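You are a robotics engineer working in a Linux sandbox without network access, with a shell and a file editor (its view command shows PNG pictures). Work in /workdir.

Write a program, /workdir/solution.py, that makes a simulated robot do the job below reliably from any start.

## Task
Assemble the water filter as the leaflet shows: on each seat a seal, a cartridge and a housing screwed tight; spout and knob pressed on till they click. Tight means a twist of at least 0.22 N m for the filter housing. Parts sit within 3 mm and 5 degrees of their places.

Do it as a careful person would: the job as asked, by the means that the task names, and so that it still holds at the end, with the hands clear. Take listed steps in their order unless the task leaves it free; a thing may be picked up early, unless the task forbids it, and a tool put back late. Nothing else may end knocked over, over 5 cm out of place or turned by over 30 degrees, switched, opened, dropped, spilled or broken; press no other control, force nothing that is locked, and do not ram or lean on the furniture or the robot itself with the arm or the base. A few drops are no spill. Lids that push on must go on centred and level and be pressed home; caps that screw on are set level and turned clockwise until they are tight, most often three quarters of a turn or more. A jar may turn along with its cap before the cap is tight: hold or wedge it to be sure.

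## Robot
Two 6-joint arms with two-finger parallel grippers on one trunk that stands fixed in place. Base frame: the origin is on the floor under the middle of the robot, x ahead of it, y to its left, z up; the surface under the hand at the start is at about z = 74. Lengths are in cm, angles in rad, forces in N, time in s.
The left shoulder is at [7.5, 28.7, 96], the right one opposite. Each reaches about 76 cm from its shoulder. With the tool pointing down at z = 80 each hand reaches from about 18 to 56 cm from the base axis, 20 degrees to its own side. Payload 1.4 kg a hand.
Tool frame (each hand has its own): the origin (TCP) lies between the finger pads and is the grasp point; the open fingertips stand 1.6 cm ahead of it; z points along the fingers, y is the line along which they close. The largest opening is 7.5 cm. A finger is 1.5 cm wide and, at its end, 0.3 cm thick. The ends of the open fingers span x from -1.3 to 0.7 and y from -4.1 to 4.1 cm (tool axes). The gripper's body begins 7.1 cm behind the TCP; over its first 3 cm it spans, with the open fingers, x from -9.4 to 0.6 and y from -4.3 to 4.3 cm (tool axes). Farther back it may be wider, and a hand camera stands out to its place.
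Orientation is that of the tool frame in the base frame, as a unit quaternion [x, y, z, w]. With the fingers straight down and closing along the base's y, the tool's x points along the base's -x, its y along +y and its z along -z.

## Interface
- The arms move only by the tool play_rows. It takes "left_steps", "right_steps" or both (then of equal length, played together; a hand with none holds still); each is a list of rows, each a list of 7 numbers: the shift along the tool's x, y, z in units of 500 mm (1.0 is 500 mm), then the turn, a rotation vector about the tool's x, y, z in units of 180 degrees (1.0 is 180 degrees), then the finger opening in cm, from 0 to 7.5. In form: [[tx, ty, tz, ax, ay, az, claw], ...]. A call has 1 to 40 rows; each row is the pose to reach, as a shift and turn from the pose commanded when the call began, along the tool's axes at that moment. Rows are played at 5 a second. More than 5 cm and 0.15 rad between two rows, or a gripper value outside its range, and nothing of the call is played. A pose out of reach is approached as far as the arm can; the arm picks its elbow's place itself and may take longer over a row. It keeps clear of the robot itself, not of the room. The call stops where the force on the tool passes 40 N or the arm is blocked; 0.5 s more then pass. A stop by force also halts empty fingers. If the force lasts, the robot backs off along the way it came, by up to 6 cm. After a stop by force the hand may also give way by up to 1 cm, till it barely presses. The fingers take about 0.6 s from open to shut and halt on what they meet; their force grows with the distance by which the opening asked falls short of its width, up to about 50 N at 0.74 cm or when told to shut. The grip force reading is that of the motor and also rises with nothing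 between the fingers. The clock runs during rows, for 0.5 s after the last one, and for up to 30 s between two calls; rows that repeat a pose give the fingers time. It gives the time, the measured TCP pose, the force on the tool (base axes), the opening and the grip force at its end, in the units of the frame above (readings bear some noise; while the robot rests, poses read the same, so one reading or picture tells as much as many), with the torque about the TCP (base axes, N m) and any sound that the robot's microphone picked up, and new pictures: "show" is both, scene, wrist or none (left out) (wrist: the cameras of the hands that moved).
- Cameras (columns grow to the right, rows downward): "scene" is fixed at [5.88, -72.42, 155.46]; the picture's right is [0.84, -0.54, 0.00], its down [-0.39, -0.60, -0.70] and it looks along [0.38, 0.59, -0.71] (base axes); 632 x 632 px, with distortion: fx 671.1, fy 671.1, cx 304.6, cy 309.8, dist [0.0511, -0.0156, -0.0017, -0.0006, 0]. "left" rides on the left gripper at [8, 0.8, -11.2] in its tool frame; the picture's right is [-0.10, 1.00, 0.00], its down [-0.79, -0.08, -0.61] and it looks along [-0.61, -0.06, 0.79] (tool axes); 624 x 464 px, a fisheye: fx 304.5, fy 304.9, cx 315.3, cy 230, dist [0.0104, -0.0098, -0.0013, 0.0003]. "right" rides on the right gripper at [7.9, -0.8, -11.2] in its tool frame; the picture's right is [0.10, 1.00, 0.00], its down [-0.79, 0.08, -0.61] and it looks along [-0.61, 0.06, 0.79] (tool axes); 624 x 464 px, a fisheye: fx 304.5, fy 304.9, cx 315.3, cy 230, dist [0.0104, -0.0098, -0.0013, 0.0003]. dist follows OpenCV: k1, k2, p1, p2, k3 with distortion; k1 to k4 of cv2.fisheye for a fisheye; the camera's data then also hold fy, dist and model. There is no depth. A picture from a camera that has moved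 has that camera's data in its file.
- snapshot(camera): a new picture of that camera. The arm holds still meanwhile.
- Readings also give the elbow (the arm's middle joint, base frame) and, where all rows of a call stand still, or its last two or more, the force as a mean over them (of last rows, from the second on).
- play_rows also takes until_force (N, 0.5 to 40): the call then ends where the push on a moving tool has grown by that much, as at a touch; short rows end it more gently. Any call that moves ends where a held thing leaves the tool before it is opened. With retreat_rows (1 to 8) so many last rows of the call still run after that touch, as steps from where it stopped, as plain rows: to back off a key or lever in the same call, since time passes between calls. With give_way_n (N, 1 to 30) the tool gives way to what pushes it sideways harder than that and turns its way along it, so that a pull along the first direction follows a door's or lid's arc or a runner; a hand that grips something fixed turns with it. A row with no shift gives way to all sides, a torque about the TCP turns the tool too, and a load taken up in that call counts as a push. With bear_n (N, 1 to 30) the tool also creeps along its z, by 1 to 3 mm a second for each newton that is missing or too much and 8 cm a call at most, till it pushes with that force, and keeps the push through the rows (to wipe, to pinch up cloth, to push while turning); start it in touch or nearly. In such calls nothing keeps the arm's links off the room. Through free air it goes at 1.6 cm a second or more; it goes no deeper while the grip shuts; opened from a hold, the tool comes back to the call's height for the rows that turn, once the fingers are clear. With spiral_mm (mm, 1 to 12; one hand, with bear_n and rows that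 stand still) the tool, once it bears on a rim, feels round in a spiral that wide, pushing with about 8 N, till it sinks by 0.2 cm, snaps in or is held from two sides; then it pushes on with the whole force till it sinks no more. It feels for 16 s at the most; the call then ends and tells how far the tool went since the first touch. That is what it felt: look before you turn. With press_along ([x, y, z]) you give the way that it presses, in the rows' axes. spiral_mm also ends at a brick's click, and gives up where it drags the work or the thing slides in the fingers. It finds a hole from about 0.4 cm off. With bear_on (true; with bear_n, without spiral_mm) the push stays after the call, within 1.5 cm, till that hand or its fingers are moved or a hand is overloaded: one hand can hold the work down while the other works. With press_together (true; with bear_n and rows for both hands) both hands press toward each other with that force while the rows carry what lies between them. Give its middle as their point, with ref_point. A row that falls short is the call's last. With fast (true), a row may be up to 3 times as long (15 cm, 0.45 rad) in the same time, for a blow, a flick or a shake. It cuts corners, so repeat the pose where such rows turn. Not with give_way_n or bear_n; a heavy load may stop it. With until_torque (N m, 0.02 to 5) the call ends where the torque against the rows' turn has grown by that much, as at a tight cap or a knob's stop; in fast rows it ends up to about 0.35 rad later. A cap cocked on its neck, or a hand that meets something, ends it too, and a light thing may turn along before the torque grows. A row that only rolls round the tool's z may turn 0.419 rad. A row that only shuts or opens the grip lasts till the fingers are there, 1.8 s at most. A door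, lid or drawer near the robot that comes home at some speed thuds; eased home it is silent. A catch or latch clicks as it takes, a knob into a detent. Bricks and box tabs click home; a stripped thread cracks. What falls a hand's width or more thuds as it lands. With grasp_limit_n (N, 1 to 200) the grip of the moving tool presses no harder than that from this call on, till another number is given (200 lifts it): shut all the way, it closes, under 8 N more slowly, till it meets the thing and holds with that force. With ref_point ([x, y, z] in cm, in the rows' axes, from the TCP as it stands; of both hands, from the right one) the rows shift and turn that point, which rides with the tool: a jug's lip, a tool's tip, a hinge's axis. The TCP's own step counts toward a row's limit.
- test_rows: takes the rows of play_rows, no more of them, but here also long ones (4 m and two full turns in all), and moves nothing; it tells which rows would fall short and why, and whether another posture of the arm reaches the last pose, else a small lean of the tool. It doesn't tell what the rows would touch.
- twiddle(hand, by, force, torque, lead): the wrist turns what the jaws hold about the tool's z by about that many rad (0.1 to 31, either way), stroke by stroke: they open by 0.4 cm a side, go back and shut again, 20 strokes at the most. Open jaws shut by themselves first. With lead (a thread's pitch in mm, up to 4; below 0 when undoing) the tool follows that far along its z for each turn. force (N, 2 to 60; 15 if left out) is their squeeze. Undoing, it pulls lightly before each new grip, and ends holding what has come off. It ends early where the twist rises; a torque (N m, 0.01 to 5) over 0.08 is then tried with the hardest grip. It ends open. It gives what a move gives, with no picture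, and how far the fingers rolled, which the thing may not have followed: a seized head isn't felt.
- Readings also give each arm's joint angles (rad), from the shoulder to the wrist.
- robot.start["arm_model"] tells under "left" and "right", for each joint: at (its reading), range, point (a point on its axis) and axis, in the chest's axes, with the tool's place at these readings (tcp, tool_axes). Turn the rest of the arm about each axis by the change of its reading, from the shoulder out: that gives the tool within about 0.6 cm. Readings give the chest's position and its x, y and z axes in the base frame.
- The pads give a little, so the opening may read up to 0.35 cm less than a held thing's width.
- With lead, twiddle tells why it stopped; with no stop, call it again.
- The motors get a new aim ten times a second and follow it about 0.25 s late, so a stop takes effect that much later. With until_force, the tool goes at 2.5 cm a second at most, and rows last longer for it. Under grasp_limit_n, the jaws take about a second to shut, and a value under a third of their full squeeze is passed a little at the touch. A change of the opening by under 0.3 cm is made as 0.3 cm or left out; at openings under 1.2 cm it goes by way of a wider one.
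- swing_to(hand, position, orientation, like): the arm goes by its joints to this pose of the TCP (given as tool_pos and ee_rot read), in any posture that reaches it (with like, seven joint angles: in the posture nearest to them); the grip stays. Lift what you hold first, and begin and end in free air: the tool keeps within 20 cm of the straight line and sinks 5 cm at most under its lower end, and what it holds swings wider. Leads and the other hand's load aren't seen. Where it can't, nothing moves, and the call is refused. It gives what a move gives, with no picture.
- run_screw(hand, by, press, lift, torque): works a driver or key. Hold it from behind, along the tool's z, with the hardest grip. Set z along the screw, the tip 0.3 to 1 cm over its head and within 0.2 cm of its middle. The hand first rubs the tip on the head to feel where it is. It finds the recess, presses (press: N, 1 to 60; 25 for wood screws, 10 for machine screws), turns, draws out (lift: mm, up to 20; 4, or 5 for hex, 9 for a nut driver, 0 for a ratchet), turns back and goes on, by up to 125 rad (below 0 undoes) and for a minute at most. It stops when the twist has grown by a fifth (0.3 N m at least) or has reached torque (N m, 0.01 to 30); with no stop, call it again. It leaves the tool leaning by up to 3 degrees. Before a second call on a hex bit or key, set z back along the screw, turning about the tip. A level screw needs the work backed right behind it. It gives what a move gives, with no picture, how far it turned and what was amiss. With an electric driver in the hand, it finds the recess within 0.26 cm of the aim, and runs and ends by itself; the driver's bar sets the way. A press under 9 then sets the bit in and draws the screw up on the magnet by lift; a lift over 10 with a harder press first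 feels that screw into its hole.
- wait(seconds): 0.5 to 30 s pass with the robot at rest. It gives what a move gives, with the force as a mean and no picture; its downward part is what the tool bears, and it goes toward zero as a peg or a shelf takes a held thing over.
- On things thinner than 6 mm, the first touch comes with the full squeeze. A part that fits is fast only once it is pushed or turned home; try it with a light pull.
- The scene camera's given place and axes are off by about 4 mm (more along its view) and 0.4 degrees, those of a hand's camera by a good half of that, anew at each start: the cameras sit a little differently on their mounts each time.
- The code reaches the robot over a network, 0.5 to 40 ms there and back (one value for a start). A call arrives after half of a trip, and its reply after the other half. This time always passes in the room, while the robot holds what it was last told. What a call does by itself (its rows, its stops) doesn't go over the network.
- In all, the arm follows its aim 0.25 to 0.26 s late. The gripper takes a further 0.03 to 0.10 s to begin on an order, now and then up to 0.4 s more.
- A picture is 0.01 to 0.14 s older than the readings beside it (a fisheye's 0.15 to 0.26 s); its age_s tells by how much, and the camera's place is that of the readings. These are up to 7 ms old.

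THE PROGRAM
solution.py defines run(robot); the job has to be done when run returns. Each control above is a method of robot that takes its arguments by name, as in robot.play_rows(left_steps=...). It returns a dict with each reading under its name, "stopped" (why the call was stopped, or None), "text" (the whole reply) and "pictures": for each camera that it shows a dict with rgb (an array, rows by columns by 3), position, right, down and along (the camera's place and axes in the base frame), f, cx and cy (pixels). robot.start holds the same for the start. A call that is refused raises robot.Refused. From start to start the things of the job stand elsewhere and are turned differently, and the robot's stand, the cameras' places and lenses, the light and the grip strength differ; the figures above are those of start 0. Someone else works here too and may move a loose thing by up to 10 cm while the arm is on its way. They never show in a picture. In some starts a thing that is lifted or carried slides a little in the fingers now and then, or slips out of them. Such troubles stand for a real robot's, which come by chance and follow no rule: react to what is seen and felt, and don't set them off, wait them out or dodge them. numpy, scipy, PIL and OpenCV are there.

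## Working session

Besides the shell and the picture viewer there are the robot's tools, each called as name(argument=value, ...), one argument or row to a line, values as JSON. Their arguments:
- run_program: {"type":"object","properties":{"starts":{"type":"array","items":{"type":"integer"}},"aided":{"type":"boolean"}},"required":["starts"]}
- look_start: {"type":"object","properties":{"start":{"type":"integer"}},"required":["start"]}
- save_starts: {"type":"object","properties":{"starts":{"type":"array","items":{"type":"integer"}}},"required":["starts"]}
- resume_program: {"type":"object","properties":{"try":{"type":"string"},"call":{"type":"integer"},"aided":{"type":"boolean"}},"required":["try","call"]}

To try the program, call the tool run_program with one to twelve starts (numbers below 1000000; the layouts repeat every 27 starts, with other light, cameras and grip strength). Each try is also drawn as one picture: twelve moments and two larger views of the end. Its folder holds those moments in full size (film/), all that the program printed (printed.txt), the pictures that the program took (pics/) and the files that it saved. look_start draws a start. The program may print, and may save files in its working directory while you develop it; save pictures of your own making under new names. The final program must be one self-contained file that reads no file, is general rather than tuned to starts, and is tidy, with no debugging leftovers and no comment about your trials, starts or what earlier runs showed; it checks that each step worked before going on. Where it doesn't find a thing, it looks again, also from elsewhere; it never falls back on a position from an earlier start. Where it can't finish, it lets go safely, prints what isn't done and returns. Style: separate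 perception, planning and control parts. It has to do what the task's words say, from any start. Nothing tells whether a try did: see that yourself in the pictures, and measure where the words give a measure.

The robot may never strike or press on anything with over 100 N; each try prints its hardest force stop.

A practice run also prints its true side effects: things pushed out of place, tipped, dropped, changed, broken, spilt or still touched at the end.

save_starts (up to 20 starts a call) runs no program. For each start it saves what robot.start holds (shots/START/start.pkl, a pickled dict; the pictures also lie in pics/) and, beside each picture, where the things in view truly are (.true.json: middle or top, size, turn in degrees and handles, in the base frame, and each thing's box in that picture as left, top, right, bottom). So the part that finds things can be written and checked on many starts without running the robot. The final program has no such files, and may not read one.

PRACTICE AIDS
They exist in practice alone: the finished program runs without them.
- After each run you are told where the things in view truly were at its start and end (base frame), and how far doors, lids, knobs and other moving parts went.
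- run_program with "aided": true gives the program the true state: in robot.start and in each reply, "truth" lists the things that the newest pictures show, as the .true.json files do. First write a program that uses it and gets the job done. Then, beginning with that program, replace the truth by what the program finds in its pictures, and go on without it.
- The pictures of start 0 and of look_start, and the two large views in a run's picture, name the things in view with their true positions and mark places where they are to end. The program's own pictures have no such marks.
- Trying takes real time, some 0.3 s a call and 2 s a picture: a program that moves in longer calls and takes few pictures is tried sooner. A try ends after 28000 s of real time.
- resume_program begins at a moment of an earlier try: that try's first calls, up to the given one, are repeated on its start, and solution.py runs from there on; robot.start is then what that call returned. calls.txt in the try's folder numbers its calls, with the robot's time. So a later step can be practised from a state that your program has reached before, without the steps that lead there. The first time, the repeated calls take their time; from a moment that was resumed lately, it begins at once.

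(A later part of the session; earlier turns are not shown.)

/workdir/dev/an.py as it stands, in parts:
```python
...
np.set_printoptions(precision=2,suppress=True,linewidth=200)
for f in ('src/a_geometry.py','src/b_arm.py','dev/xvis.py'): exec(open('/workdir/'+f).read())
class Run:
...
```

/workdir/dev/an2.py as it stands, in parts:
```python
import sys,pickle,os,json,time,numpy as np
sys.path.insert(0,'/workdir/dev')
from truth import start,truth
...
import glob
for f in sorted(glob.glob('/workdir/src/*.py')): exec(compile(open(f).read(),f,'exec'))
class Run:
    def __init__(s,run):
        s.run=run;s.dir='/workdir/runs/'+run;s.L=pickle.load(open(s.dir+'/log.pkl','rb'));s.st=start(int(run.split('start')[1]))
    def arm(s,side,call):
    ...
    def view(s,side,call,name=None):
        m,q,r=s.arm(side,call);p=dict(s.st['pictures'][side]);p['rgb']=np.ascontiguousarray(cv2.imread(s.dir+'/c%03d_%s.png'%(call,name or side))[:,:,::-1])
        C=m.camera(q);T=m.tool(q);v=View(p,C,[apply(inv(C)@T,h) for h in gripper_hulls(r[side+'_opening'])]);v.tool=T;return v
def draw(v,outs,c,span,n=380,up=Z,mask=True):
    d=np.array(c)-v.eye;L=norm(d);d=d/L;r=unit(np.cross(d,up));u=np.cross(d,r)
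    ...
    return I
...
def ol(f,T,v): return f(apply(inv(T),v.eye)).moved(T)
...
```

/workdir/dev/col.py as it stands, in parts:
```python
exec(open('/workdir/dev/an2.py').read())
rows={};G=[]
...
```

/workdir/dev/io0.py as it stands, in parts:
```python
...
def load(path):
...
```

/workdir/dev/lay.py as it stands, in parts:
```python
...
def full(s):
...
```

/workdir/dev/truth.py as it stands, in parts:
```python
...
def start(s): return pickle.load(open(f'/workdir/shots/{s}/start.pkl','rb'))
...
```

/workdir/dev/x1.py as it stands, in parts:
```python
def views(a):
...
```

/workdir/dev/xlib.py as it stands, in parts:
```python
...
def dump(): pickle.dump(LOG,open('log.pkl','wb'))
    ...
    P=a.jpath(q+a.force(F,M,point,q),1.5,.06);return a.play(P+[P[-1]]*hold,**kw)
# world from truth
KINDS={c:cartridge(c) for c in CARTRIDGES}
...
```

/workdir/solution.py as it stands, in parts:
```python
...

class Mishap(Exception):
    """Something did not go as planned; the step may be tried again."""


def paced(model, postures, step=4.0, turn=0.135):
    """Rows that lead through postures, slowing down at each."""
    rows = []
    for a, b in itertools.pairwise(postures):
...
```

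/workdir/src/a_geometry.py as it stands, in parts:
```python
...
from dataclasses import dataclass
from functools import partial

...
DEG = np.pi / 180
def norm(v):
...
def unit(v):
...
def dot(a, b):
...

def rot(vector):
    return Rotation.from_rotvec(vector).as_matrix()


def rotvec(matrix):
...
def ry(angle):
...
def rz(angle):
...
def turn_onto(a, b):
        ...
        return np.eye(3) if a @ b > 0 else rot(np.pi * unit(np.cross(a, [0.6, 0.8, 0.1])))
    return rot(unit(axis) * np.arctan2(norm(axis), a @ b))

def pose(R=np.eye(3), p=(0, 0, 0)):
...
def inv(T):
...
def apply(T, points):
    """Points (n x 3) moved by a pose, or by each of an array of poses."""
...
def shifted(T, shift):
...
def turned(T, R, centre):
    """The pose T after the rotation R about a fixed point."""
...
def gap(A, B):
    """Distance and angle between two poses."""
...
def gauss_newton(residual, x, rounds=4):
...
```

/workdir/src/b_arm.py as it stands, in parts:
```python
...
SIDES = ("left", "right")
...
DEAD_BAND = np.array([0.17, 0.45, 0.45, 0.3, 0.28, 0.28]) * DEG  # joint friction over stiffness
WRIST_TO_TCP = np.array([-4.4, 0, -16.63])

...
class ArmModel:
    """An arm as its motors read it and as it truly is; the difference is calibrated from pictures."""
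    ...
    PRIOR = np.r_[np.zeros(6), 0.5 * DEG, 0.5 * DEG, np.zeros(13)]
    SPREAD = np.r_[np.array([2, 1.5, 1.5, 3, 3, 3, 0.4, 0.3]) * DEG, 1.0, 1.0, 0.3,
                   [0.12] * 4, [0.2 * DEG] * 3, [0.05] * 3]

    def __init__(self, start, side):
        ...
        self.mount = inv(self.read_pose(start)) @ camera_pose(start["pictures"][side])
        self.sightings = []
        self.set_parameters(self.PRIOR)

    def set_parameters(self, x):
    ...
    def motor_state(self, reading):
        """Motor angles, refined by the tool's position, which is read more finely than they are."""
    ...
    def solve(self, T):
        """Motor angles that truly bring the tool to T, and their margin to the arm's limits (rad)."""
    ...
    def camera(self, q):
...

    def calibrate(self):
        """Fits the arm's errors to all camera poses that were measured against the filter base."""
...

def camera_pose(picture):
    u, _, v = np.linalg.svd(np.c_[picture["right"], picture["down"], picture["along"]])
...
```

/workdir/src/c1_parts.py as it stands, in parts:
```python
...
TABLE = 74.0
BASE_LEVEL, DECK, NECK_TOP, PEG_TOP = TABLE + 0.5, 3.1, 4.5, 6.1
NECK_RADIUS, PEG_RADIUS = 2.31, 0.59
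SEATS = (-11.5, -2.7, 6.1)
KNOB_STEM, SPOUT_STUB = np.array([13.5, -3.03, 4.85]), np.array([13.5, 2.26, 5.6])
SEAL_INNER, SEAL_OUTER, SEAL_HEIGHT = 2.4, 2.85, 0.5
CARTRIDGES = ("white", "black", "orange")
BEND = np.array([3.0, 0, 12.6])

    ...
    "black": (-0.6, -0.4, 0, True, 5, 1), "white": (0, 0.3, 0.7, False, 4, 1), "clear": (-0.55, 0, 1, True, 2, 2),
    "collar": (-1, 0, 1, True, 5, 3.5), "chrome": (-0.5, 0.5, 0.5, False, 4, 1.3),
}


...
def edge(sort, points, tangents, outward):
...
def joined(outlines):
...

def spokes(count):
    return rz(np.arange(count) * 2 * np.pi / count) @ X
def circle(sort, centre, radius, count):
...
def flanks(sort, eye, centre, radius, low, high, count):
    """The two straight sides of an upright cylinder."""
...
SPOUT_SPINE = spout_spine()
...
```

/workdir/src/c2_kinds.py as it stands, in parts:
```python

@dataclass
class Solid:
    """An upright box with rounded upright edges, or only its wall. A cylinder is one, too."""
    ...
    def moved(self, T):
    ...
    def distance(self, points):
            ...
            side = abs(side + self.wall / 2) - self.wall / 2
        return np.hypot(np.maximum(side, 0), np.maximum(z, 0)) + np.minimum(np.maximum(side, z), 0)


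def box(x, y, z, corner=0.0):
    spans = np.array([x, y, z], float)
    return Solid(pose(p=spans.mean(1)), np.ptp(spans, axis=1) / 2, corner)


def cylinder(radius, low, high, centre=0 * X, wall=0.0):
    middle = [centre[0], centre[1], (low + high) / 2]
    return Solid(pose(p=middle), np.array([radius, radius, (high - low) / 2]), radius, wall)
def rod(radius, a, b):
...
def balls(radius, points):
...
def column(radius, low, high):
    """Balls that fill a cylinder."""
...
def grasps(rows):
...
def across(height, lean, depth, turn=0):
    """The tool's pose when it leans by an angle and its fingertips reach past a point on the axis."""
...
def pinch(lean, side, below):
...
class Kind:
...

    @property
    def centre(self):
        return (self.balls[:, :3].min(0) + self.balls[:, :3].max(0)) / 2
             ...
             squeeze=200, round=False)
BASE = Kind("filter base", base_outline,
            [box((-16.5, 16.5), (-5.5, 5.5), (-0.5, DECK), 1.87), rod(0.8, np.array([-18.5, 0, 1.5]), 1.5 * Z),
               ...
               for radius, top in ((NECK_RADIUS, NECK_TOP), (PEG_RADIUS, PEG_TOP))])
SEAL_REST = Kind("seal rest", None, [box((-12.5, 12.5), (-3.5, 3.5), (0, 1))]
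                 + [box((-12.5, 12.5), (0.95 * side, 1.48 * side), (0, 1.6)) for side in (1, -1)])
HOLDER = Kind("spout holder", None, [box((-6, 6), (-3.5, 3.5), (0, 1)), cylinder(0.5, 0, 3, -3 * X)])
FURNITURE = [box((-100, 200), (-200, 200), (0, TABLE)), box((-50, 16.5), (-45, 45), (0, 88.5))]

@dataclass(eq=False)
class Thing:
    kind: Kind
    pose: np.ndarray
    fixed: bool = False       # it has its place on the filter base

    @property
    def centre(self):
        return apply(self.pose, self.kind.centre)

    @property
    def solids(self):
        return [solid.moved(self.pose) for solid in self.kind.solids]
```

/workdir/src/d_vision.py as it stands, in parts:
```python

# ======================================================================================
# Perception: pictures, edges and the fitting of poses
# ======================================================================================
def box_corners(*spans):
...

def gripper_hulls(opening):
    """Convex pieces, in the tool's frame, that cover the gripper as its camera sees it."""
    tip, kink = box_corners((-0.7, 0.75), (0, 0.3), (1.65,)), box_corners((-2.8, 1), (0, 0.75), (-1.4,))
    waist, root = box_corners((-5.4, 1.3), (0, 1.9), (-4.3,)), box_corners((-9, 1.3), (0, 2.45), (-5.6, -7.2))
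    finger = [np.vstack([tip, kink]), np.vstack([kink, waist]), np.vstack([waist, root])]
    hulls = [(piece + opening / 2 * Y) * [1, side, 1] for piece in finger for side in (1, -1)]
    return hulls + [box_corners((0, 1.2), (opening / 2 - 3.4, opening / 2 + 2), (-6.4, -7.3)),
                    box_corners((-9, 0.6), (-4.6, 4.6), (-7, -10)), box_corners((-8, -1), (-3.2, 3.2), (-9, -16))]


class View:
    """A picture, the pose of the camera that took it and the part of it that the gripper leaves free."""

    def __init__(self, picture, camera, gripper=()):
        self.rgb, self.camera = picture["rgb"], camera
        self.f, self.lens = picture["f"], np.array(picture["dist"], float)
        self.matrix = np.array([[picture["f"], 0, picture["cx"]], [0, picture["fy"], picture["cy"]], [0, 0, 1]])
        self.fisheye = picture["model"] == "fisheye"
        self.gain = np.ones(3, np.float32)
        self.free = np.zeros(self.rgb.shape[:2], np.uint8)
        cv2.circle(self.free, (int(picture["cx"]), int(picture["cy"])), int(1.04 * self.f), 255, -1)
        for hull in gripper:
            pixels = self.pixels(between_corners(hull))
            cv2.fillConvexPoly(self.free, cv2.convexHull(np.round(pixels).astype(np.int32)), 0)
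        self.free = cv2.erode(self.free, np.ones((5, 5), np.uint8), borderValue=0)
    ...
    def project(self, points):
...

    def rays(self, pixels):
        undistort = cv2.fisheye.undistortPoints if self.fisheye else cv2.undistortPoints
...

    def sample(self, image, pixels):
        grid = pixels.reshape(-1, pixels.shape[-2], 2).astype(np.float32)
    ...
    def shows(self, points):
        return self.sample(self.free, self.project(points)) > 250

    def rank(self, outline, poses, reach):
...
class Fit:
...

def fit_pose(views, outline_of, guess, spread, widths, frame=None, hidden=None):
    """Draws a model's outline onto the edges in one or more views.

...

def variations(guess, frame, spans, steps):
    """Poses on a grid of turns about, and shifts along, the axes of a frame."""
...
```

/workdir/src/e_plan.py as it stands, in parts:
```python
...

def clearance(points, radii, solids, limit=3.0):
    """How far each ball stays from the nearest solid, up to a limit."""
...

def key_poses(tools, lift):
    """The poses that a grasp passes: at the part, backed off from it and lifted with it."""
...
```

View /workdir/v/a.png

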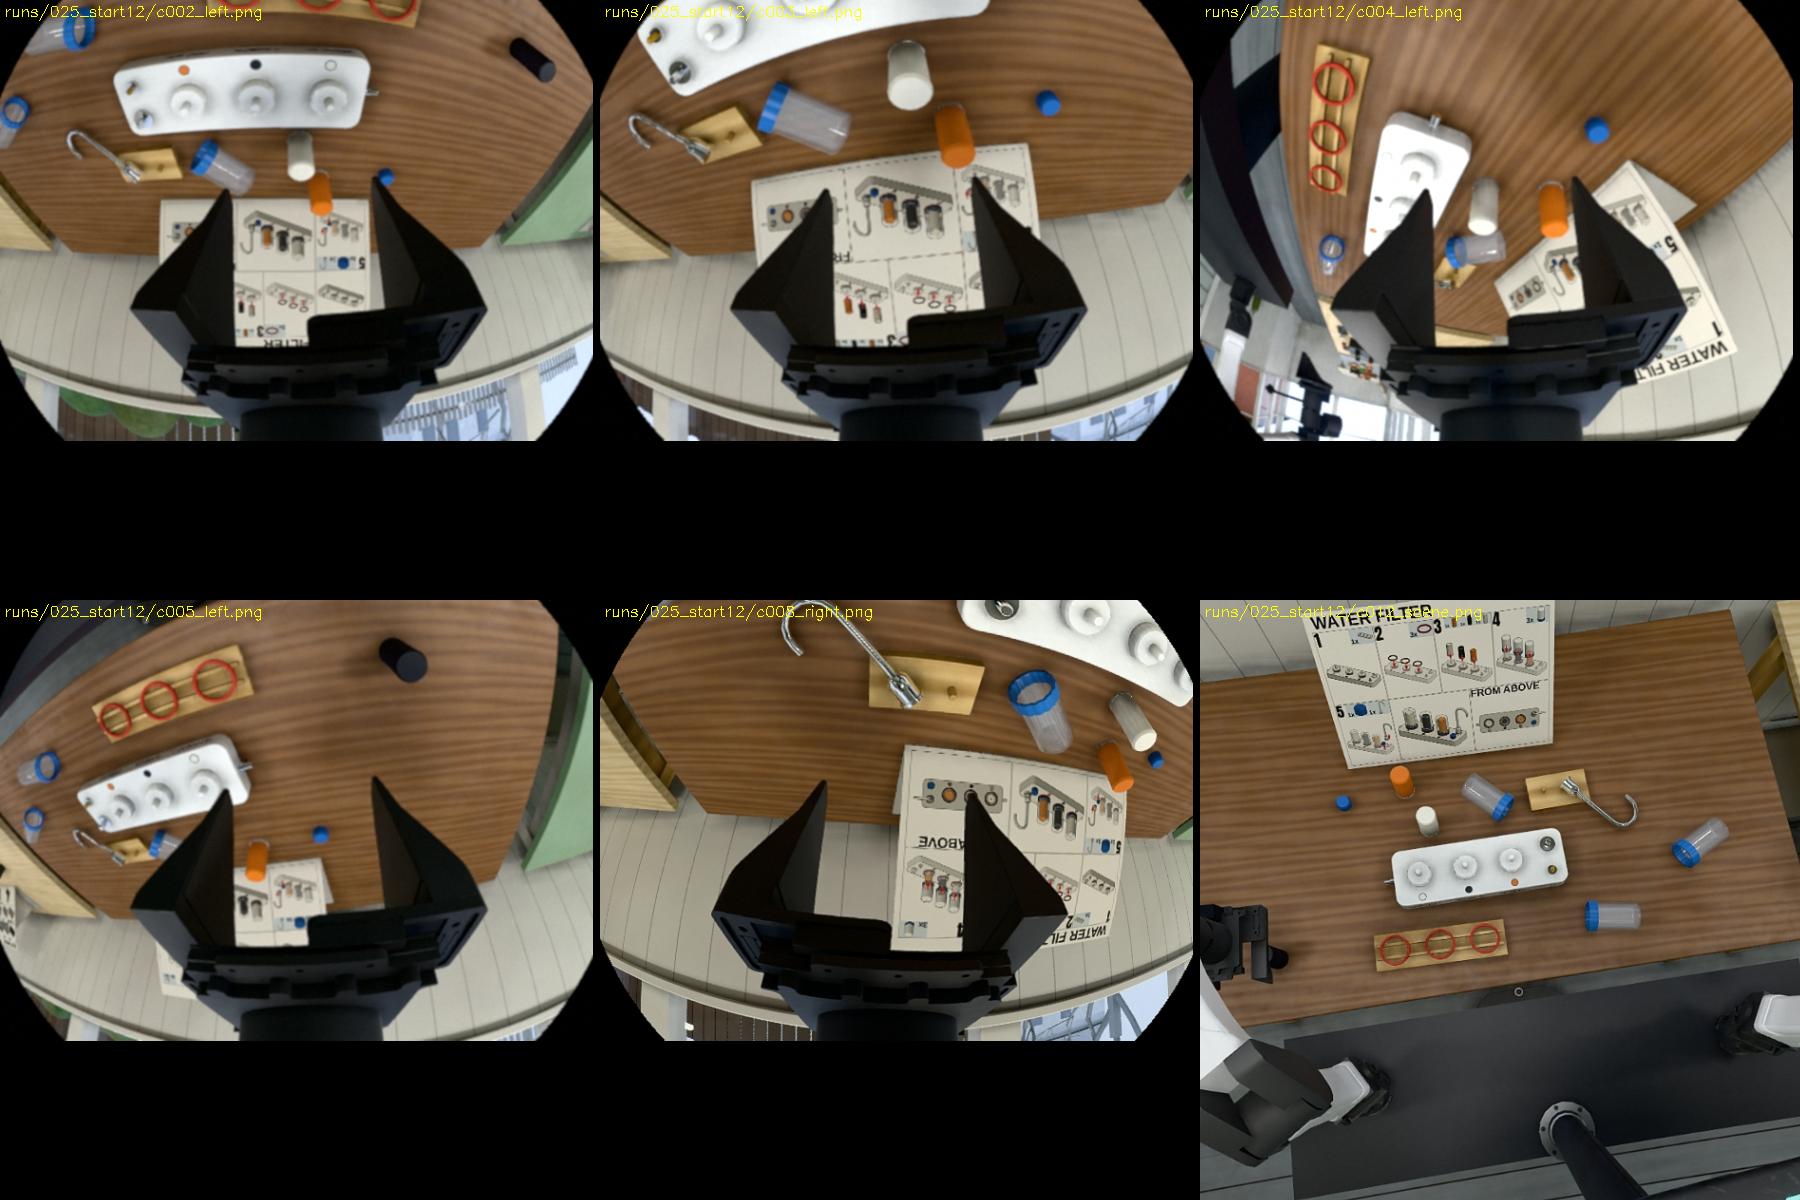

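```bash
cd /workdir; python - <<'E'
import re
def sub(f,a,b,n=1):
    s=open(f).read();assert a in s,(f,a);open(f,'w').write(s.replace(a,b,n))
f='src/a_geometry.py'
sub(f,'from functools import partial','from functools import cached_property, partial')
sub(f,'''def rot(vector):''','''def heading(v):
    return np.arctan2(v[..., 1], v[..., 0])


def angle_between(a, b):
    return np.arctan2(norm(np.cross(a, b)), dot(a, b))


def rot(vector):''')
sub(f,"return rot(unit(axis) * np.arctan2(norm(axis), a @ b))","return rot(unit(axis) * angle_between(a, b))")
sub(f,'''# ======================================================================================
# Geometry''','''
class Mishap(Exception):
    """Something did not go as planned; the step may be tried again."""


# ======================================================================================
# Geometry''')
f='src/b_arm.py'
s=open(f).read();i=s.index('    def calibrate(self):');j=s.index('def camera_pose')
s=s[:i]+'''    def misfit(self, x, shift):
        """How far a set of errors is from the camera poses that were measured, and from what is likely."""
        self.set_parameters(x)
        misses = [(x - self.PRIOR) / self.SPREAD]
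        if self.sightings:
            q, seen, weight = map(np.array, zip(*self.sightings))
            D = inv(self.camera(q)) @ shift @ seen
            e = (weight @ np.c_[rotvec(D[:, :3, :3]), D[:, :3, 3]][..., None])[..., 0]
            misses.append((e / (1 + (norm(e)[:, None] / 6) ** 2) ** 0.25).ravel())
        return np.concatenate(misses)


'''+s[j:]
s=s.replace("1.0, 1.0, 0.3,\n","0.3, 0.3, 0.3,\n").replace('WRIST_TO_TCP = np','WIDEST = 7.5\nWRIST_TO_TCP = np').replace("self.sightings = []\n","self.sightings = []       # motor angles, the camera's pose as measured against the base, its weight\n")
open(f,'w').write(s)
f='src/c1_parts.py'
sub(f,'''"chrome": (-0.5, 0.5, 0.5, False, 4, 1.3),
''','''"chrome": (-0.5, 0.5, 0.5, False, 4, 1.3),
    "timber": (0.4, 0.6, 0, True, 4, 1), "finger": (-0.6, -0.3, -0.1, True, 5, 1),
''')
sub(f,'''def spokes(count):''','''def segment(sort, a, b, count, outward):
    t = 0.1 + 0.8 * (np.arange(count)[:, None] + 0.5) / count
    return edge(sort, a + t * (b - a), unit(b - a), outward)


def spokes(count):''')
s=open(f).read()+'''

def board_outline(length, width, eye):
    corners = np.array([[1, 1], [-1, 1], [-1, -1], [1, -1], [1, 1]]) @ [X * length / 2, Y * width / 2] + Z
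    return joined([segment("timber", a, b, int(norm(b - a) * 1.3), np.cross(unit(b - a), Z))
                   for a, b in itertools.pairwise(corners)])


def holder_outline(eye):
    return joined([board_outline(12, 7, eye), flanks("shade", eye, HOLDER_PEG, 0.5, 1.2, 2.2, 5)])


def finger_outline(hand, eye):
    """The wide open fingers and their rack, in the tool's frame; `hand` is 1 for left, -1 for right."""
    rim = np.array([[-4.1, 3.94, -2.24], [-0.75, 3.79, 1.66], [0.51, 3.81, 1.71], [0.53, 4.08, 1.76],
                    [0.52, 4.58, -0.99], [0.51, 6.04, -4.45], [0.96, 5.92, -5.58]])
    rack = np.array([[0.65, 0.6, -6.34], [0.64, 3, -6.33], [0.6, 0.24, -6.5], [0.01, 0.25, -7.11]]) * [1, hand, 1]
    pieces = [segment("finger", *rack[:2], 10, Z), segment("finger", *rack[2:], 4, -hand * Y)]
    for mirror in ([1, 1, 1], [1, -1, 1]):
        pieces += [segment("finger", a * mirror, b * mirror, count, out * mirror)
                   for a, b, count, out in zip(rim, rim[1:], (16, 4, 3, 10, 12, 5), (-Y, -Y, Z, Y, Y, Y))]
    return joined(pieces)
'''
s=s.replace('BEND = np.array([3.0, 0, 12.6])','BEND, HOLDER_PEG = np.array([3.0, 0, 12.6]), np.array([-3.0, 0, 3])\nSEEN, WOOD, FOREIGN, TIMBER, RED, ORANGE, BLUE, BLACK, PALE, GREY = 2 ** np.arange(10, dtype=np.uint16)')
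s=s.replace('''    @property
    def table(self):''','''    @cached_property
    def table(self):''')
open(f,'w').write(s)
f='src/c2_kinds.py'
sub(f,'''        return np.hypot(np.maximum(side, 0), np.maximum(z, 0)) + np.minimum(np.maximum(side, z), 0)
''','''        return np.hypot(np.maximum(side, 0), np.maximum(z, 0)) + np.minimum(np.maximum(side, z), 0)

    def surface(self, margin):
        """Points round the solid, a margin outside it."""
        out = spokes(12) @ rz(np.pi / 12)
        ring = np.sign(out) * (self.half - self.corner) + (self.corner + margin) * out
        ring = np.vstack([ring + t * (np.roll(ring, 1, 0) - ring) for t in (0, 1 / 3, 2 / 3)])
        heights = np.linspace(-1, 1, 2 + int(self.half[2] / 3)) * (self.half[2] + margin)
        return apply(self.frame, (ring + heights[:, None, None] * Z).reshape(-1, 3))
''')
s=open(f).read();i=s.index('@dataclass\nclass Kind')
s=s[:i]+'''@dataclass(eq=False)
class Kind:
    """All that is known of a sort of thing."""
    name: str
    outline: object           # gives the outline as seen from an eye
    solids: list
    paints: list              # colours, each with the solids that show it
    rests: tuple = (pose(),)  # its poses at rest on a level surface at height 0
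    balls: np.ndarray = None
    grasps: Grasps = None
    squeeze: float = 30.0
    round: bool = False       # a turn about its z changes nothing
    floors: tuple = (0,)      # heights above the table at which it may rest

    @cached_property
    def centre(self):
        points = np.vstack([solid.surface(0) for solid in self.solids])
        return (points.min(0) + points.max(0)) / 2


def lying(radius):
    return pose(ry(np.pi / 2), radius * Z)


def cartridge(name, colour):
    body = [cylinder(1.9, 0, 7.5)]
    return Kind(name + " cartridge", partial(cartridge_outline, name), body, [(colour, body)],
                (pose(), lying(1.9)), column(1.9, 0, 7.5),
                grasps((across(height, lean, 1.2), 3.7, 5.8, 0.2 * (height < 6) + abs(lean) / 150)
                       for height in (6, 4.5) for lean in LEANS), round=True)


def seal():
    ring = [cylinder(SEAL_OUTER, 0, SEAL_HEIGHT, wall=SEAL_OUTER - SEAL_INNER)]
    return Kind("seal", seal_outline, ring, [(RED, ring)], (pose(),), balls(0.3, 2.63 * spokes(16) + 0.25 * Z),
                grasps((pinch(lean, side, below), 0.47, 1.3, abs(lean - 10) / 100 + 1.5 * (below < 0))
                       for lean in (-10, 10, 20, 30, 38, 45, 52, 58) for side in (1, -1) for below in (0.35, -0.08)),
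                squeeze=12, round=True, floors=(1.6, 0, 4.2))


def housing():
    collar, body = cylinder(2.85, 0, 1.6), cylinder(2.7, 1.6, 9.9)
    return Kind("housing", housing_outline, [collar, body], [(BLUE, [collar]), (GREY, [body])],
                (lying(2.8), pose()), column(2.85, 0, 10),
                grasps((across(height, lean, 1.3), 5.54, opening, abs(height - 7) / 15 + (opening < 7) / 2)
                       for height in (7.8, 6.3, 4.5) for lean in LEANS for opening in (7.4, 6.4)), round=True)


def knob():
    body = [cylinder(1.38, 0, 1.9)]
    return Kind("knob", knob_outline, body, [(BLUE, body)], (pose(), lying(1.38)), column(1.38, 0, 1.9),
                grasps((across(1.25, lean, 0.45), 2.68, 4.6, abs(lean - 10) / 100) for lean in LEANS), round=True)


def spout():
    tube = [rod(0.45, a, b) for a, b in itertools.pairwise(SPOUT_SPINE[0][[0, 14, 18, 22, 26, 30, 32]])]
    socket = [cylinder(1.45, 0, 0.5), cylinder(1.25, 0, 3.2), cylinder(0.8, 3.2, 4.4)]
    return Kind("spout", spout_outline, socket + tube, [(GREY, socket[:2]), (GREY, tube)],
                tuple(pose(ry(93.5 * DEG) @ rz(side * np.pi / 2), 1.4 * Z) for side in (1, -1)),
                np.vstack([balls(1.3, np.array([[1.2], [2.6]]) * Z), balls(0.55, SPOUT_SPINE[0][::2])]),
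                grasps((across(height, lean, 1.0, turn), 0.78, 3.0, abs(lean - 60) / 100 + (height > 6) / 4)
                       for height in (5.3, 6.6) for lean in (45, 52, 60, 68, 75) for turn in (90, -90)),
                squeeze=200, floors=(0, 1))


def filter_base():
    body = box((-16.5, 16.5), (-5.5, 5.5), (-0.5, DECK), 1.87)
    fittings = [rod(0.8, np.array([-18.5, 0, 1.5]), 1.5 * Z - 16 * X), cylinder(0.4, DECK, KNOB_STEM[2], KNOB_STEM),
                cylinder(0.5, DECK, SPOUT_STUB[2], SPOUT_STUB)]
    seats = [cylinder(radius, DECK, top, x * X) for x in SEATS
             for radius, top in ((NECK_RADIUS, NECK_TOP), (PEG_RADIUS, PEG_TOP))]
    return Kind("filter base", base_outline, [body] + fittings + seats, [(PALE, [body])], (pose(p=0.5 * Z),))


def board(name, outline, length, fittings):
    plate = box((-length / 2, length / 2), (-3.5, 3.5), (0, 1))
    return Kind(name, outline, [plate] + fittings, [(TIMBER, [plate])])


SEAL, HOUSING, KNOB, SPOUT, BASE = seal(), housing(), knob(), spout(), filter_base()
CARTRIDGES = (cartridge("white", PALE), cartridge("black", BLACK), cartridge("orange", ORANGE))
SEAL_REST = board("seal rest", partial(board_outline, 25, 7), 25,
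                  [box((-12.5, 12.5), sorted((0.95 * side, 1.48 * side)), (0, 1.6)) for side in (1, -1)])
HOLDER = board("spout holder", holder_outline, 12, [cylinder(0.55, 0, HOLDER_PEG[2], HOLDER_PEG)])
INVENTORY = {HOUSING: 3, **dict.fromkeys(CARTRIDGES, 1), KNOB: 1, SEAL: 3, SPOUT: 1, SEAL_REST: 1, HOLDER: 1}
FURNITURE = [box((-100, 200), (-200, 200), (0, TABLE)), box((-50, 16.5), (-45, 45), (0, 88.5)), cylinder(8, 88, 170)]


@dataclass(eq=False)
class Thing:
    kind: Kind
    pose: np.ndarray
    fixed: bool = False       # it has its place on the filter base

    @property
    def centre(self):
        return apply(self.pose, self.kind.centre)

    @property
    def solids(self):
        return [solid.moved(self.pose) for solid in self.kind.solids]


class World:
    """What is known of the table and of the things on it."""

    def __init__(self, base):
        self.base = Thing(BASE, base, fixed=True)
        self.things = [self.base]
        self.walls = list(FURNITURE)
        self.bare = np.zeros((0, 3))      # points of the table with no unknown thing near them

    def of(self, kind):
        return [thing for thing in self.things if thing.kind is kind]

    def loose(self, kind):
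        return [thing for thing in self.of(kind) if not thing.fixed]

    def solids(self, *without):
        return self.walls + [solid for thing in self.things if thing not in without for solid in thing.solids]

    def move_base(self, base):
        move = base @ inv(self.base.pose)
        for thing in self.things:
            if thing.fixed:
                thing.pose = move @ thing.pose


def clearance(points, radii, solids, limit=3.0):
    """How far each ball stays from the nearest solid, up to a limit."""
    flat = points.reshape(-1, 3)
    radii = np.broadcast_to(radii, points.shape[:-1]).ravel()
    least = np.full(len(flat), float(limit))
    low, high = (flat.T - radii - limit).copy(), (flat.T + radii + limit).copy()
    lowest, highest = low.min(1, initial=np.inf), high.max(1, initial=-np.inf)
    for solid in solids:
        extent, middle = abs(solid.frame[:3, :3]) @ solid.half, solid.frame[:3, 3]
        if (lowest < middle + extent).all() and (highest > middle - extent).all():
            near = np.flatnonzero(((low < (middle + extent)[:, None]) & (high > (middle - extent)[:, None])).all(0))
            least[near] = np.minimum(least[near], solid.distance(flat[near]) - radii[near])
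    return least.reshape(points.shape[:-1])


def arm_solids(model, q):
    """A generous hull of a whole arm."""
    frames = model.frames(q)
    joints = [frames[0][:3, 3] - 7 * Z, frames[1][:3, 3], frames[2][:3, 3], apply(frames[2], [6, 0, 6]),
              frames[3][:3, 3], apply(frames[-1], [-4.4, 0, -14])]
    hand = [box((-10, 1.5), (-6.5, 6.5), (-17, -5)), box((-5, 1), (-5.5, 5.5), (-5, 2)), box((0, 11), (-2, 2), (-14, -9))]
    return ([rod(5, a - 3 * unit(b - a), b + 3 * unit(b - a)) for a, b in itertools.pairwise(joints)]
            + [solid.moved(frames[-1]) for solid in hand])
'''
open(f,'w').write(s)
sub('src/c1_parts.py','CARTRIDGES = ("white", "black", "orange")\n','')
f='src/e_plan.py';s=open(f).read();i=s.index('def clearance');j=s.index('def key_poses');open(f,'w').write(s[:i]+s[j:])
f='src/d_vision.py'
sub(f,'''    return hulls + [box_corners((0, 1.2), (opening / 2 - 3.4, opening / 2 + 2), (-6.4, -7.3)),
                    box_corners((-9, 0.6), (-4.6, 4.6), (-7, -10)), box_corners((-8, -1), (-3.2, 3.2), (-9, -16))]''','''    rack = box_corners((0, 0.9), (hand * (opening / 2 - 3.6), hand * (opening / 2 + 2)), (-6.2, -7.3))
    return hulls + [rack, box_corners((-9, 0.6), (-4.6, 4.6), (-7, -10)), box_corners((-8, -1), (-3.2, 3.2), (-9, -16))]''')
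sub(f,'def gripper_hulls(opening):','def gripper_hulls(hand, opening):')
sub(f,'box_corners((-0.7, 0.75), (0, 0.3), (1.65,)), box_corners((-2.8, 1), (0, 0.75), (-1.4,))','box_corners((-0.7, 0.65), (0, 0.35), (1.65,)), box_corners((-2.8, 0.7), (0, 0.9), (-1.1,))')
sub(f,'box_corners((-5.4, 1.3), (0, 1.9), (-4.3,)), box_corners((-9, 1.3), (0, 2.45), (-5.6, -7.2))','box_corners((-5.4, 0.8), (0, 2.3), (-4.3,)), box_corners((-9, 1.2), (0, 2.45), (-5.6, -7.2))')
s=open(f).read();i=s.index('class View:');j=s.index('    @property\n    def eye')
s=s[:i]+'''class View:
    """A picture, the pose of the camera that took it and the part of it that the robot leaves free."""

    def __init__(self, picture, camera, gain=1.0, gripper=(), arms=()):
        self.rgb, self.camera, self.gain = picture["rgb"], camera, np.float32(gain)
        self.f, self.lens = picture["f"], np.array(picture["dist"], float)
        self.matrix = np.array([[picture["f"], 0, picture["cx"]], [0, picture["fy"], picture["cy"]], [0, 0, 1]])
        self.fisheye = picture["model"] == "fisheye"
        self.free = np.zeros(self.rgb.shape[:2], np.uint8)
        cv2.circle(self.free, (int(picture["cx"]), int(picture["cy"])), int(1.04 * self.f), 255, -1)
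        self.free[self.silhouette([between_corners(hull) for hull in gripper] + [s.surface(0) for s in arms])] = 0
        self.free = cv2.erode(self.free, np.ones((5, 5), np.uint8), borderValue=0)

'''+s[j:]
i=s.index('    def rays(self');j=s.index('    def sample(')
s=s[:i]+'''    def silhouette(self, hulls):
        """The pixels that convex pieces cover."""
        mask = np.zeros(self.rgb.shape[:2], np.uint8)
        for hull in hulls:
            points = (hull - self.eye) @ self.camera[:3, :3]
            points = points[points[:, 2] > (0.1 if self.fisheye else 0.6) * norm(points)]
            if len(points) > 2:
                cv2.fillConvexPoly(mask, cv2.convexHull(np.round(self.pixels(points)).astype(np.int32)), 1)
        return mask > 0

    def colours(self):
        """The colour classes that each free pixel belongs to."""
        rgb = cv2.GaussianBlur(self.rgb, (0, 0), 0.8) * self.gain + 4
        warm, yellow, green = np.log(rgb[..., 0] / rgb[..., 1]), np.log(rgb[..., 1] / rgb[..., 2]), rgb[..., 1]
        black = green < 34
        wood = ~black & (abs(warm - 0.33) < 0.19) & (abs(yellow - 0.55) < 0.42) & (warm + yellow > 0.38)
        blue = ~black & (warm + yellow < -0.55)
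        grey = ~blue & (warm + yellow < 0.38)
        red = ~black & (warm > 0.56) & (yellow < warm + 0.25)
        classes = {SEEN: True, WOOD: wood, FOREIGN: ~wood, TIMBER: wood & (green > 135) & (warm < 0.33), RED: red,
                   ORANGE: ~black & ~red & (warm > 0.48) & (yellow > 1.0), BLUE: blue, BLACK: black,
                   PALE: grey & (green > 85), GREY: grey}
        return sum(flag * np.uint16(mask) for flag, mask in classes.items()) * (self.free > 0)

'''+s[j:]
s=s.replace('''        return self.sample(self.free, self.project(points)) > 250
''','''        ahead = (points - self.eye) @ self.camera[:3, 2] > 0
        return ahead & (self.sample(self.free, self.project(points)) > 250)
''')
s=s.replace("def fit_pose(views, outline_of, guess, spread, widths, frame=None, hidden=None):","def fit_pose(view, outline_of, guess, spread, widths, frame, blockers=()):")
i=s.index('    """Draws a model');j=s.index('def variations')
s=s[:i]+'''    """Draws a model's outline onto the edges in a view.

    The pose may turn about and shift along the axes of `frame` by some `spread`. Points of the
    outline that lie behind one of the `blockers` are left out.
    """
    prior, x = np.diag(1 / np.asarray(spread, float) ** 2), np.zeros(6)
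    local, eye = inv(frame) @ guess, apply(inv(frame), view.eye)
    T = guess
    for width in widths:
        model = outline_of(apply(inv(T), view.eye))
        outline = model.moved(T)
        visible, found, planes = view.find_edges(outline, width)
        visible &= ~hidden(outline.points, view.eye, blockers)
        found &= visible
        points, planes = model.points[found], planes[found] @ frame[:3, :3]
        scales = (view.f / norm(outline.points - view.eye) / outline.table[:, 5])[found]
        for _ in range(4):
            P = apply(pose(rot(x[:3]), x[3:]) @ local, points)
            miss = dot(planes, P - eye) * scales
            J = np.c_[np.cross(P - x[3:], planes), planes] * scales[:, None]
            weighted = J.T / (1 + (miss / max(width / 3, 0.7)) ** 2) ** 2 / max(width / 3, 1) ** 2
            information = weighted @ J + prior
            x = x - np.linalg.solve(information, weighted @ miss + prior @ x)
        T = frame @ pose(rot(x[:3]), x[3:]) @ local
    return Fit(T, (abs(miss) < 1).sum() / max(visible.sum(), 8), visible.mean(), information)


def hidden(points, eye, solids):
    """Which points lie behind a solid."""
    if not len(solids):
        return np.zeros(len(points), bool)
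    along = np.linspace(0.12, 1, 22)[:, None] ** 2 * 0.8
    return clearance(points[:, None] + along * (eye - points)[:, None], 0, solids, 0).min(1) < -0.08


'''+s[j:]
open(f,'w').write(s)
E
cat > src/d2_find.py <<'E'


# ======================================================================================
# Perception: finding and following the things
# ======================================================================================

WOOD_RGB = np.array([140.0, 100, 68])
HANDS = {"left": 1, "right": -1}


class Chart:
    """The table from above: for each colour and height, the share of the views that show it there."""

    def __init__(self, views, centre=(55, 0), half=(45, 70), cell=0.5):
        self.views, self.cell = views, cell
        x, y = [c + np.arange(-h, h + cell / 2, cell) for c, h in zip(centre, half)]
        self.points = np.stack(np.meshgrid(x, y, [TABLE], indexing="ij"), -1)[:, :, 0]
        self.labels = [view.colours() for view in views]
        self.allowed = np.ones(self.points.shape[:2], bool)
        self.pixels = {}

    def share(self, colour, height):
        level = round(2 * height) / 2
        if level not in self.pixels:
            self.pixels[level] = [np.int16(np.clip(view.project(self.points + level * Z).round(), -1, 9999))
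                                  for view in self.views]
        labels = np.array([cv2.remap(image, pixels, None, cv2.INTER_NEAREST)
                           for image, pixels in zip(self.labels, self.pixels[level])])
        return np.float32((labels & colour > 0).sum(0) / ((labels > 0).sum(0) + min(0.1 * len(labels), 0.5)))

    def explain(self, thing):
        """Takes a known thing out of the views, so that it is neither found again nor in the way."""
        if thing.kind in (SEAL_REST, HOLDER):
            return
        hulls = [solid.surface(0.3) for solid in thing.solids]
        for view, labels in zip(self.views, self.labels):
            labels[view.silhouette(hulls) & ((labels & RED == 0) | (thing.kind is SEAL))] = 0

    def disc(self, diameter):
        return cv2.getStructuringElement(cv2.MORPH_ELLIPSE, (int(diameter / self.cell) | 1,) * 2)

    def off_table(self):
        """The wide areas that are not table: floor, walls and the leaflet."""
        wide = cv2.morphologyEx(np.uint8(self.share(FOREIGN, 0) > 0.55), cv2.MORPH_OPEN, np.ones((25, 25), np.uint8))
        return wide > 0

    def stamp(self, solids):
        """The height of a coloured piece, and a pattern that answers to its section at that height."""
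        height = np.mean([solid.frame[2, 3] for solid in solids])
        size = int((max(norm(solid.surface(0)[:, :2]).max() for solid in solids) + 2.2) / self.cell)
        steps = np.arange(-size, size + 1) * self.cell
        grid = np.stack(np.meshgrid(steps, steps, height + np.array([-0.4, 0, 0.4]), indexing="ij"), -1)
        distance = np.min([solid.distance(grid) for solid in solids], (0, 3))
        inside, around = distance < 0.12, abs(distance - 1.45) < 0.6
        return height, np.float32(inside / inside.sum() - around / around.sum())

    def candidates(self, kind, count):
        """The poses at rest that agree best with a kind's colours, and their scores."""
        found = []
        for rest, floor in itertools.product(kind.rests, kind.floors):
            rest = shifted(rest, floor * Z - apply(rest, kind.centre) * [1, 1, 0])
            stamps = [(colour, *self.stamp([solid.moved(rest) for solid in solids])) for colour, solids in kind.paints]
            layers = [(self.share(colour, height), stamp) for colour, height, stamp in stamps]
            for yaw in [0] if kind.round and rest[2, 2] > 0.9 else np.arange(0, 360, 10):
                score = self.allowed * np.mean([cv2.filter2D(share, -1, spun(stamp, yaw)) for share, stamp in layers], 0)
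                for _ in range(2):
                    _, best, _, peak = cv2.minMaxLoc(score)
                    found.append((best, pose(rz(yaw * DEG), self.points[peak[::-1]]) @ rest))
                    cv2.circle(score, peak, int(3 / self.cell), 0, -1)
        chosen = []
        for score, T in sorted(found, key=lambda f: -f[0]):
            if len(chosen) < count and score > 0.12 and not any(alike(kind, T, other) for _, other in chosen):
                chosen.append((score, T))
        return [(score, T) for score, T in chosen if score > chosen[0][0] - 0.25]


def spun(stamp, degrees):
    middle = (len(stamp) - 1) / 2
    return cv2.warpAffine(stamp, cv2.getRotationMatrix2D((middle, middle), float(degrees), 1), stamp.shape)


def alike(kind, A, B):
    shift = apply(A, kind.centre) - apply(B, kind.centre)
    angle = angle_between(A[:3, 2], B[:3, 2]) if kind.round else gap(A, B)[1]
    return norm(shift[:2]) < 2 and abs(shift[2]) < 0.7 and angle < 25 * DEG


def fit_resting(view, kind, guess, blockers, slack=1.0, search=0.0):
    """The pose of a thing that lies near a guess, after a coarse search as far as asked."""
    frame = pose(p=apply(guess, kind.centre))
    pixel = norm(frame[:3, 3] - view.eye) / view.f
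    if search:
        swing = 0 if kind.round and abs(guess[2, 2]) > 0.9 else 0.14
        step = max(4 * pixel, search / 7)
        poses = variations(guess, frame, (0, 0, swing, search, search, 0), (1, 1, 0.07, step, step, 1))
        guess = shifted(best_of(view, kind.outline, guess, poses, step / pixel)[0], 0)
        frame = pose(p=apply(guess, kind.centre))
    tilt = (0.08 if kind is SPOUT else 0.015) * slack
    widths = (9, 6, 4, 3, 2) if pixel < 0.09 else (6, 4, 3, 2)
    return fit_pose(view, kind.outline, guess, (tilt, tilt, 0.15, 0.8, 0.8, 0.3 * slack), widths, frame, blockers)


def solids_near(things, thing):
    return [solid for other in things if other is not thing and norm(other.centre - thing.centre) < 32
            and other.kind is not SEAL for solid in other.solids]


def find(chart, kind, things):
    """The best supported thing of a kind that the views show besides the known things, if any."""
    best, least = None, 0.8
    for score, guess in chart.candidates(kind, 8 if kind is SPOUT else 4):
        thing = Thing(kind, guess)
        blockers = solids_near(things, thing)
        points = np.vstack([solid.surface(0)[::9] for solid in thing.solids])
        sharpness = [(view.shows(points) & ~hidden(points, view.eye, blockers)).mean() ** 2
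                     * view.f / norm(thing.centre - view.eye) for view in chart.views]
        fits = [fit_resting(chart.views[i], kind, guess, blockers) for i in np.argsort(sharpness)[::-1][:3]]
        fits = [fit for fit in fits if fit.in_view > 0.3]
        if fits:
            centres = np.array([apply(fit.pose, kind.centre) for fit in fits])
            scatter = norm(centres - np.median(centres, 0))
            merit = score + np.mean([fit.support for fit in fits]) - 0.15 * scatter.mean()
            if merit > least:
                fit = fits[np.argmax([fit.support for fit in fits] - 0.2 * scatter)]
                best, least = Thing(kind, fit.pose), merit
    return best


def complete(world, chart):
    """Adds the things that the world lacks, as far as the chart shows them."""
    for kind, count in INVENTORY.items():
        while len(world.of(kind)) < count and (thing := find(chart, kind, world.things)):
            world.things.append(thing)
            chart.explain(thing)


def chart_of(world, views, **area):
    chart = Chart(views, **area)
    for thing in world.things:
        chart.explain(thing)
    chart.allowed = ~chart.off_table()
    return chart


def map_table(world, chart):
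    """Notes where the leaflet stands and where the table is bare."""
    beyond = chart.points[~chart.allowed]
    beyond = beyond[(beyond[:, 0] > world.base.pose[0, 3]) & (abs(beyond[:, 1]) < 45)]
    if len(beyond):
        foot = beyond[beyond[:, 0] < beyond[:, 0].min() + 5]
        leaflet = box((0, 12), (foot[:, 1].min() - 1, foot[:, 1].max() + 1), (0, 32))
        world.walls = FURNITURE + [leaflet.moved(pose(ry(15 * DEG), [foot[:, 0].min(), 0, TABLE]))]
    cluttered = cv2.morphologyEx(np.uint8(chart.share(FOREIGN, 0) > 0.5), cv2.MORPH_OPEN, chart.disc(2))
    world.bare = chart.points[::4, ::4][cv2.dilate(cluttered, chart.disc(14))[::4, ::4] == 0]


def levelled(base):
    return pose(rz(heading(base[:3, 0])), [base[0, 3], base[1, 3], BASE_LEVEL])


def find_base(view, blockers=(), **area):
    """The filter base anywhere in one view, whose camera may be several degrees off."""
    best = None
    for _, guess in Chart([view], cell=1.0, **area).candidates(BASE, 4):
        frame = pose(view.camera[:3, :3], guess[:3, 3])
        fit = fit_pose(view, base_body_outline, guess, [0.08] * 3 + [2] * 3, (20, 14, 10, 7, 5), frame, blockers)
        fit = fit_pose(view, base_outline, fit.pose, [0.1] * 3 + [3] * 3, (6, 4, 3, 2), view.camera,
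                       [*blockers, *Thing(BASE, fit.pose).solids[1:]])
        if fit.in_view > 0.4 and fit.support > (best.support if best else 0.65):
            best = fit
    return best


def follow_base(view, base, blockers):
    """The filter base near the place where it was last seen."""
    spread = [0.012] * 3 + [0.6] * 3
    blockers = [*blockers, *Thing(BASE, base).solids[1:]]
    frame = pose(view.camera[:3, :3], base[:3, 3])
    fit = fit_pose(view, base_body_outline, levelled(base), spread, (12, 8, 5), frame, blockers)
    return fit_pose(view, base_outline, fit.pose, spread, (5, 3, 2), frame, blockers)


def note_sighting(model, view, fit, base):
    """Keeps the camera's pose, as measured against the base, for the arm's calibration."""
    noise = np.linalg.inv(fit.information) + np.diag([0.002] * 3 + [0.08] * 3) ** 2
    model.sightings.append((view.joints, base @ inv(fit.pose) @ view.camera, np.linalg.cholesky(np.linalg.inv(noise)).T))


def calibrate(models, base):
    """Fits the errors of both arms to their sightings of the base, whose place it gives."""
    def shift_of(x):
        return turned(pose(p=[x[0], x[1], 0]), rz(x[2]), base[:3, 3])

    def residual(x):
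        return np.concatenate([m.misfit(p, shift_of(x)) for m, p in zip(models, x[3:].reshape(2, -1))] + [x[:3] / 10])

    x = gauss_newton(residual, np.concatenate([np.zeros(3)] + [model.parameters for model in models]))
    for model, parameters in zip(models, x[3:].reshape(2, -1)):
        model.set_parameters(parameters)
        model.sightings = [(q, shift_of(x) @ seen, weight) for q, seen, weight in model.sightings]
    return shift_of(x) @ base


class Eyes:
    """Turns the robot's pictures into views, with each camera's colours and mount set right."""

    def __init__(self, start, models):
        self.models, self.gains = models, {}
        for side, model in models.items():
            view = View(start["pictures"][side], model.mount)
            fit = fit_pose(view, partial(finger_outline, HANDS[side]), pose(), [0.005] * 3 + [0.25] * 3,
                           (14, 8, 5, 3, 2), view.camera)
            if fit.support > 0.6:
                model.mount = inv(fit.pose) @ model.mount

    def view(self, name, reading):
        picture = reading["pictures"][name]
        joints = {side: model.motor_state(reading) for side, model in self.models.items()}
        arms = [solid for side in SIDES if side != name for solid in arm_solids(self.models[side], joints[side])]
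        if name in SIDES:
            model = self.models[name]
            tool = model.tool(joints[name])
            hulls = [apply(tool, hull) for hull in gripper_hulls(HANDS[name], reading[name + "_opening"])]
            view = View(picture, model.camera(joints[name]), gripper=hulls, arms=arms)
            view.side, view.joints, view.tool = name, joints[name], tool
        else:
            view = View(picture, camera_pose(picture), arms=arms)
        if name not in self.gains:
            self.gains[name] = wood_gain(view)
        view.gain = self.gains[name]
        return view


def wood_gain(view):
    """The factors for red, green and blue that give the table its usual colour."""
    points = box_corners(np.arange(30, 70), np.arange(-45, 45), [TABLE])
    rgb = view.sample(view.rgb, view.project(points))[view.shows(points)] + 1.0
    wood = rgb[(abs(np.log(rgb[:, 0] / rgb[:, 1]) - 0.38) < 0.27) & (abs(np.log(rgb[:, 1] / rgb[:, 2]) - 0.5) < 0.42)]
    return np.float32(WOOD_RGB / np.median(wood, 0) if len(wood) > 50 else np.ones(3))
E
sed -i 's/guess = shifted(best_of(view, kind.outline, guess, poses, step \/ pixel)\[0\], 0)/guess = best_of(view, kind.outline, guess, poses, step \/ pixel)[0]/' src/d2_find.py; mv src/d_vision.py src/d1_vision.py
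cat > dev/an3.py <<'E'
import sys,pickle,os,json,time,glob,numpy as np
sys.path.insert(0,'/workdir/dev')
from truth import start,truth
np.set_printoptions(precision=2,suppress=True,linewidth=200)
for f in sorted(glob.glob('/workdir/src/*.py')): exec(compile(open(f).read(),f,'exec'))
_s=open('/workdir/dev/an2.py').read();exec(_s[_s.index('def draw('):_s.index('# world from truth')])
def calls(run,pics=True):
    d='/workdir/runs/'+run;f=open(d+'/calls.pkl','rb');L=[]
    while 1:
        try: L.append(pickle.load(f))
        except Exception: break
    class P(dict):
        def __missing__(s,k):
            if k!='rgb': raise KeyError(k)
            return np.ascontiguousarray(cv2.imread(s['file'])[:,:,::-1])
    for n,(name,kw,r) in enumerate(L): r['pictures']={c:P(p,file=d+'/c%03d_%s.png'%(n,c)) for c,p in r['pictures'].items()}
    return L
TN={'seal':'sealing','housing':'housing','spout':'swivel','knob':'knob','seal rest':'rest','spout holder':'holder','filter base':'filter base'}
def truth_of(T,th):
    n=TN.get(th.kind.name,th.kind.name.split()[0]);l=[t for t in T if n in t['name']]
    return min(l,key=lambda t:norm(np.array(t['centre'])-th.centre)) if l else None
def overlay(v,things,scale=1):
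    I=cv2.resize(v.rgb[:,:,::-1],None,fx=scale,fy=scale).copy();m=cv2.resize(v.free,None,fx=scale,fy=scale)==0;I[m]=I[m]//2+[40,0,0]
    for t in things:
        P=ol(t.kind.outline,t.pose,v).points
        for x,y in v.project(P)[v.shows(P)]: cv2.circle(I,(int((x+.5)*scale),int((y+.5)*scale)),1 if scale>1.4 else 0,(0,255,0),-1)
    return I
E
cat > dev/sv1.py <<'E'
exec(open('/workdir/dev/an3.py').read())
def survey(run,verbose=True):
    L=calls(run);st=L[0][2];models={s:ArmModel(st,s) for s in SIDES};t0=time.process_time();eyes=Eyes(st,models)
    V=[eyes.view(c,r) for n,(_,_,r) in enumerate(L[:12]) for c in r['pictures'] if c!='scene'];sc=eyes.view('scene',L[12][2])
    F=[find_base(v) for v in V+[sc]];T=[t for _,_,r in L for t in r.get('truth',[])];tb=[t for t in T if 'filter base' in t['name']][0]
    TB=pose(rz(tb['yaw']*DEG),tb['centre'][:2]+[74.5])@pose(p=X)
    print(run,' '.join('-' if f is None else '%.2f/%.1f%s'%(f.support,f.in_view,'!' if gap(f.pose,TB)[1]>.3 or gap(f.pose,TB)[0]>8 else '') for f in F),'t%.1f'%(time.process_time()-t0))
    base=levelled(max([f for f in F if f],key=lambda f:f.support*f.in_view).pose)
    for v,f in zip(V,F):
        if f and gap(f.pose,base)[1]<.3: note_sighting(models[v.side],v,f,base)
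    base=calibrate(list(models.values()),base)
    for v in V: v.camera=models[v.side].camera(v.joints)
    if F[-1]: sc.camera=base@inv(F[-1].pose)@sc.camera
    res=[norm(apply(m.camera(q)@inv(s),base[:3,3])-base[:3,3]) for m in models.values() for q,s,w in m.sightings]
    print('  base err',base[:3,3]-TB[:3,3],'%.1f'%np.degrees(gap(base,TB)[1]),'res',np.array(res),'t%.1f'%(time.process_time()-t0))
    return base,V+[sc],T,TB
if __name__=='__main__':
    for s in sys.argv[1:]:
        out=survey('025_start'+s);pickle.dump(out,open('/tmp/sv%s.pkl'%s,'wb'))
E
python dev/sv1.py 3 7 8 9 12 13 17 18 19 22 25 26
```

```text
Traceback (most recent call last):
  File "/workdir/dev/sv1.py", line 1, in <module>
    exec(open('/workdir/dev/an3.py').read())
    ~~~~^^^^^^^^^^^^^^^^^^^^^^^^^^^^^^^^^^^^
  File "<string>", line 6, in <module>
ValueError: substring not found
```

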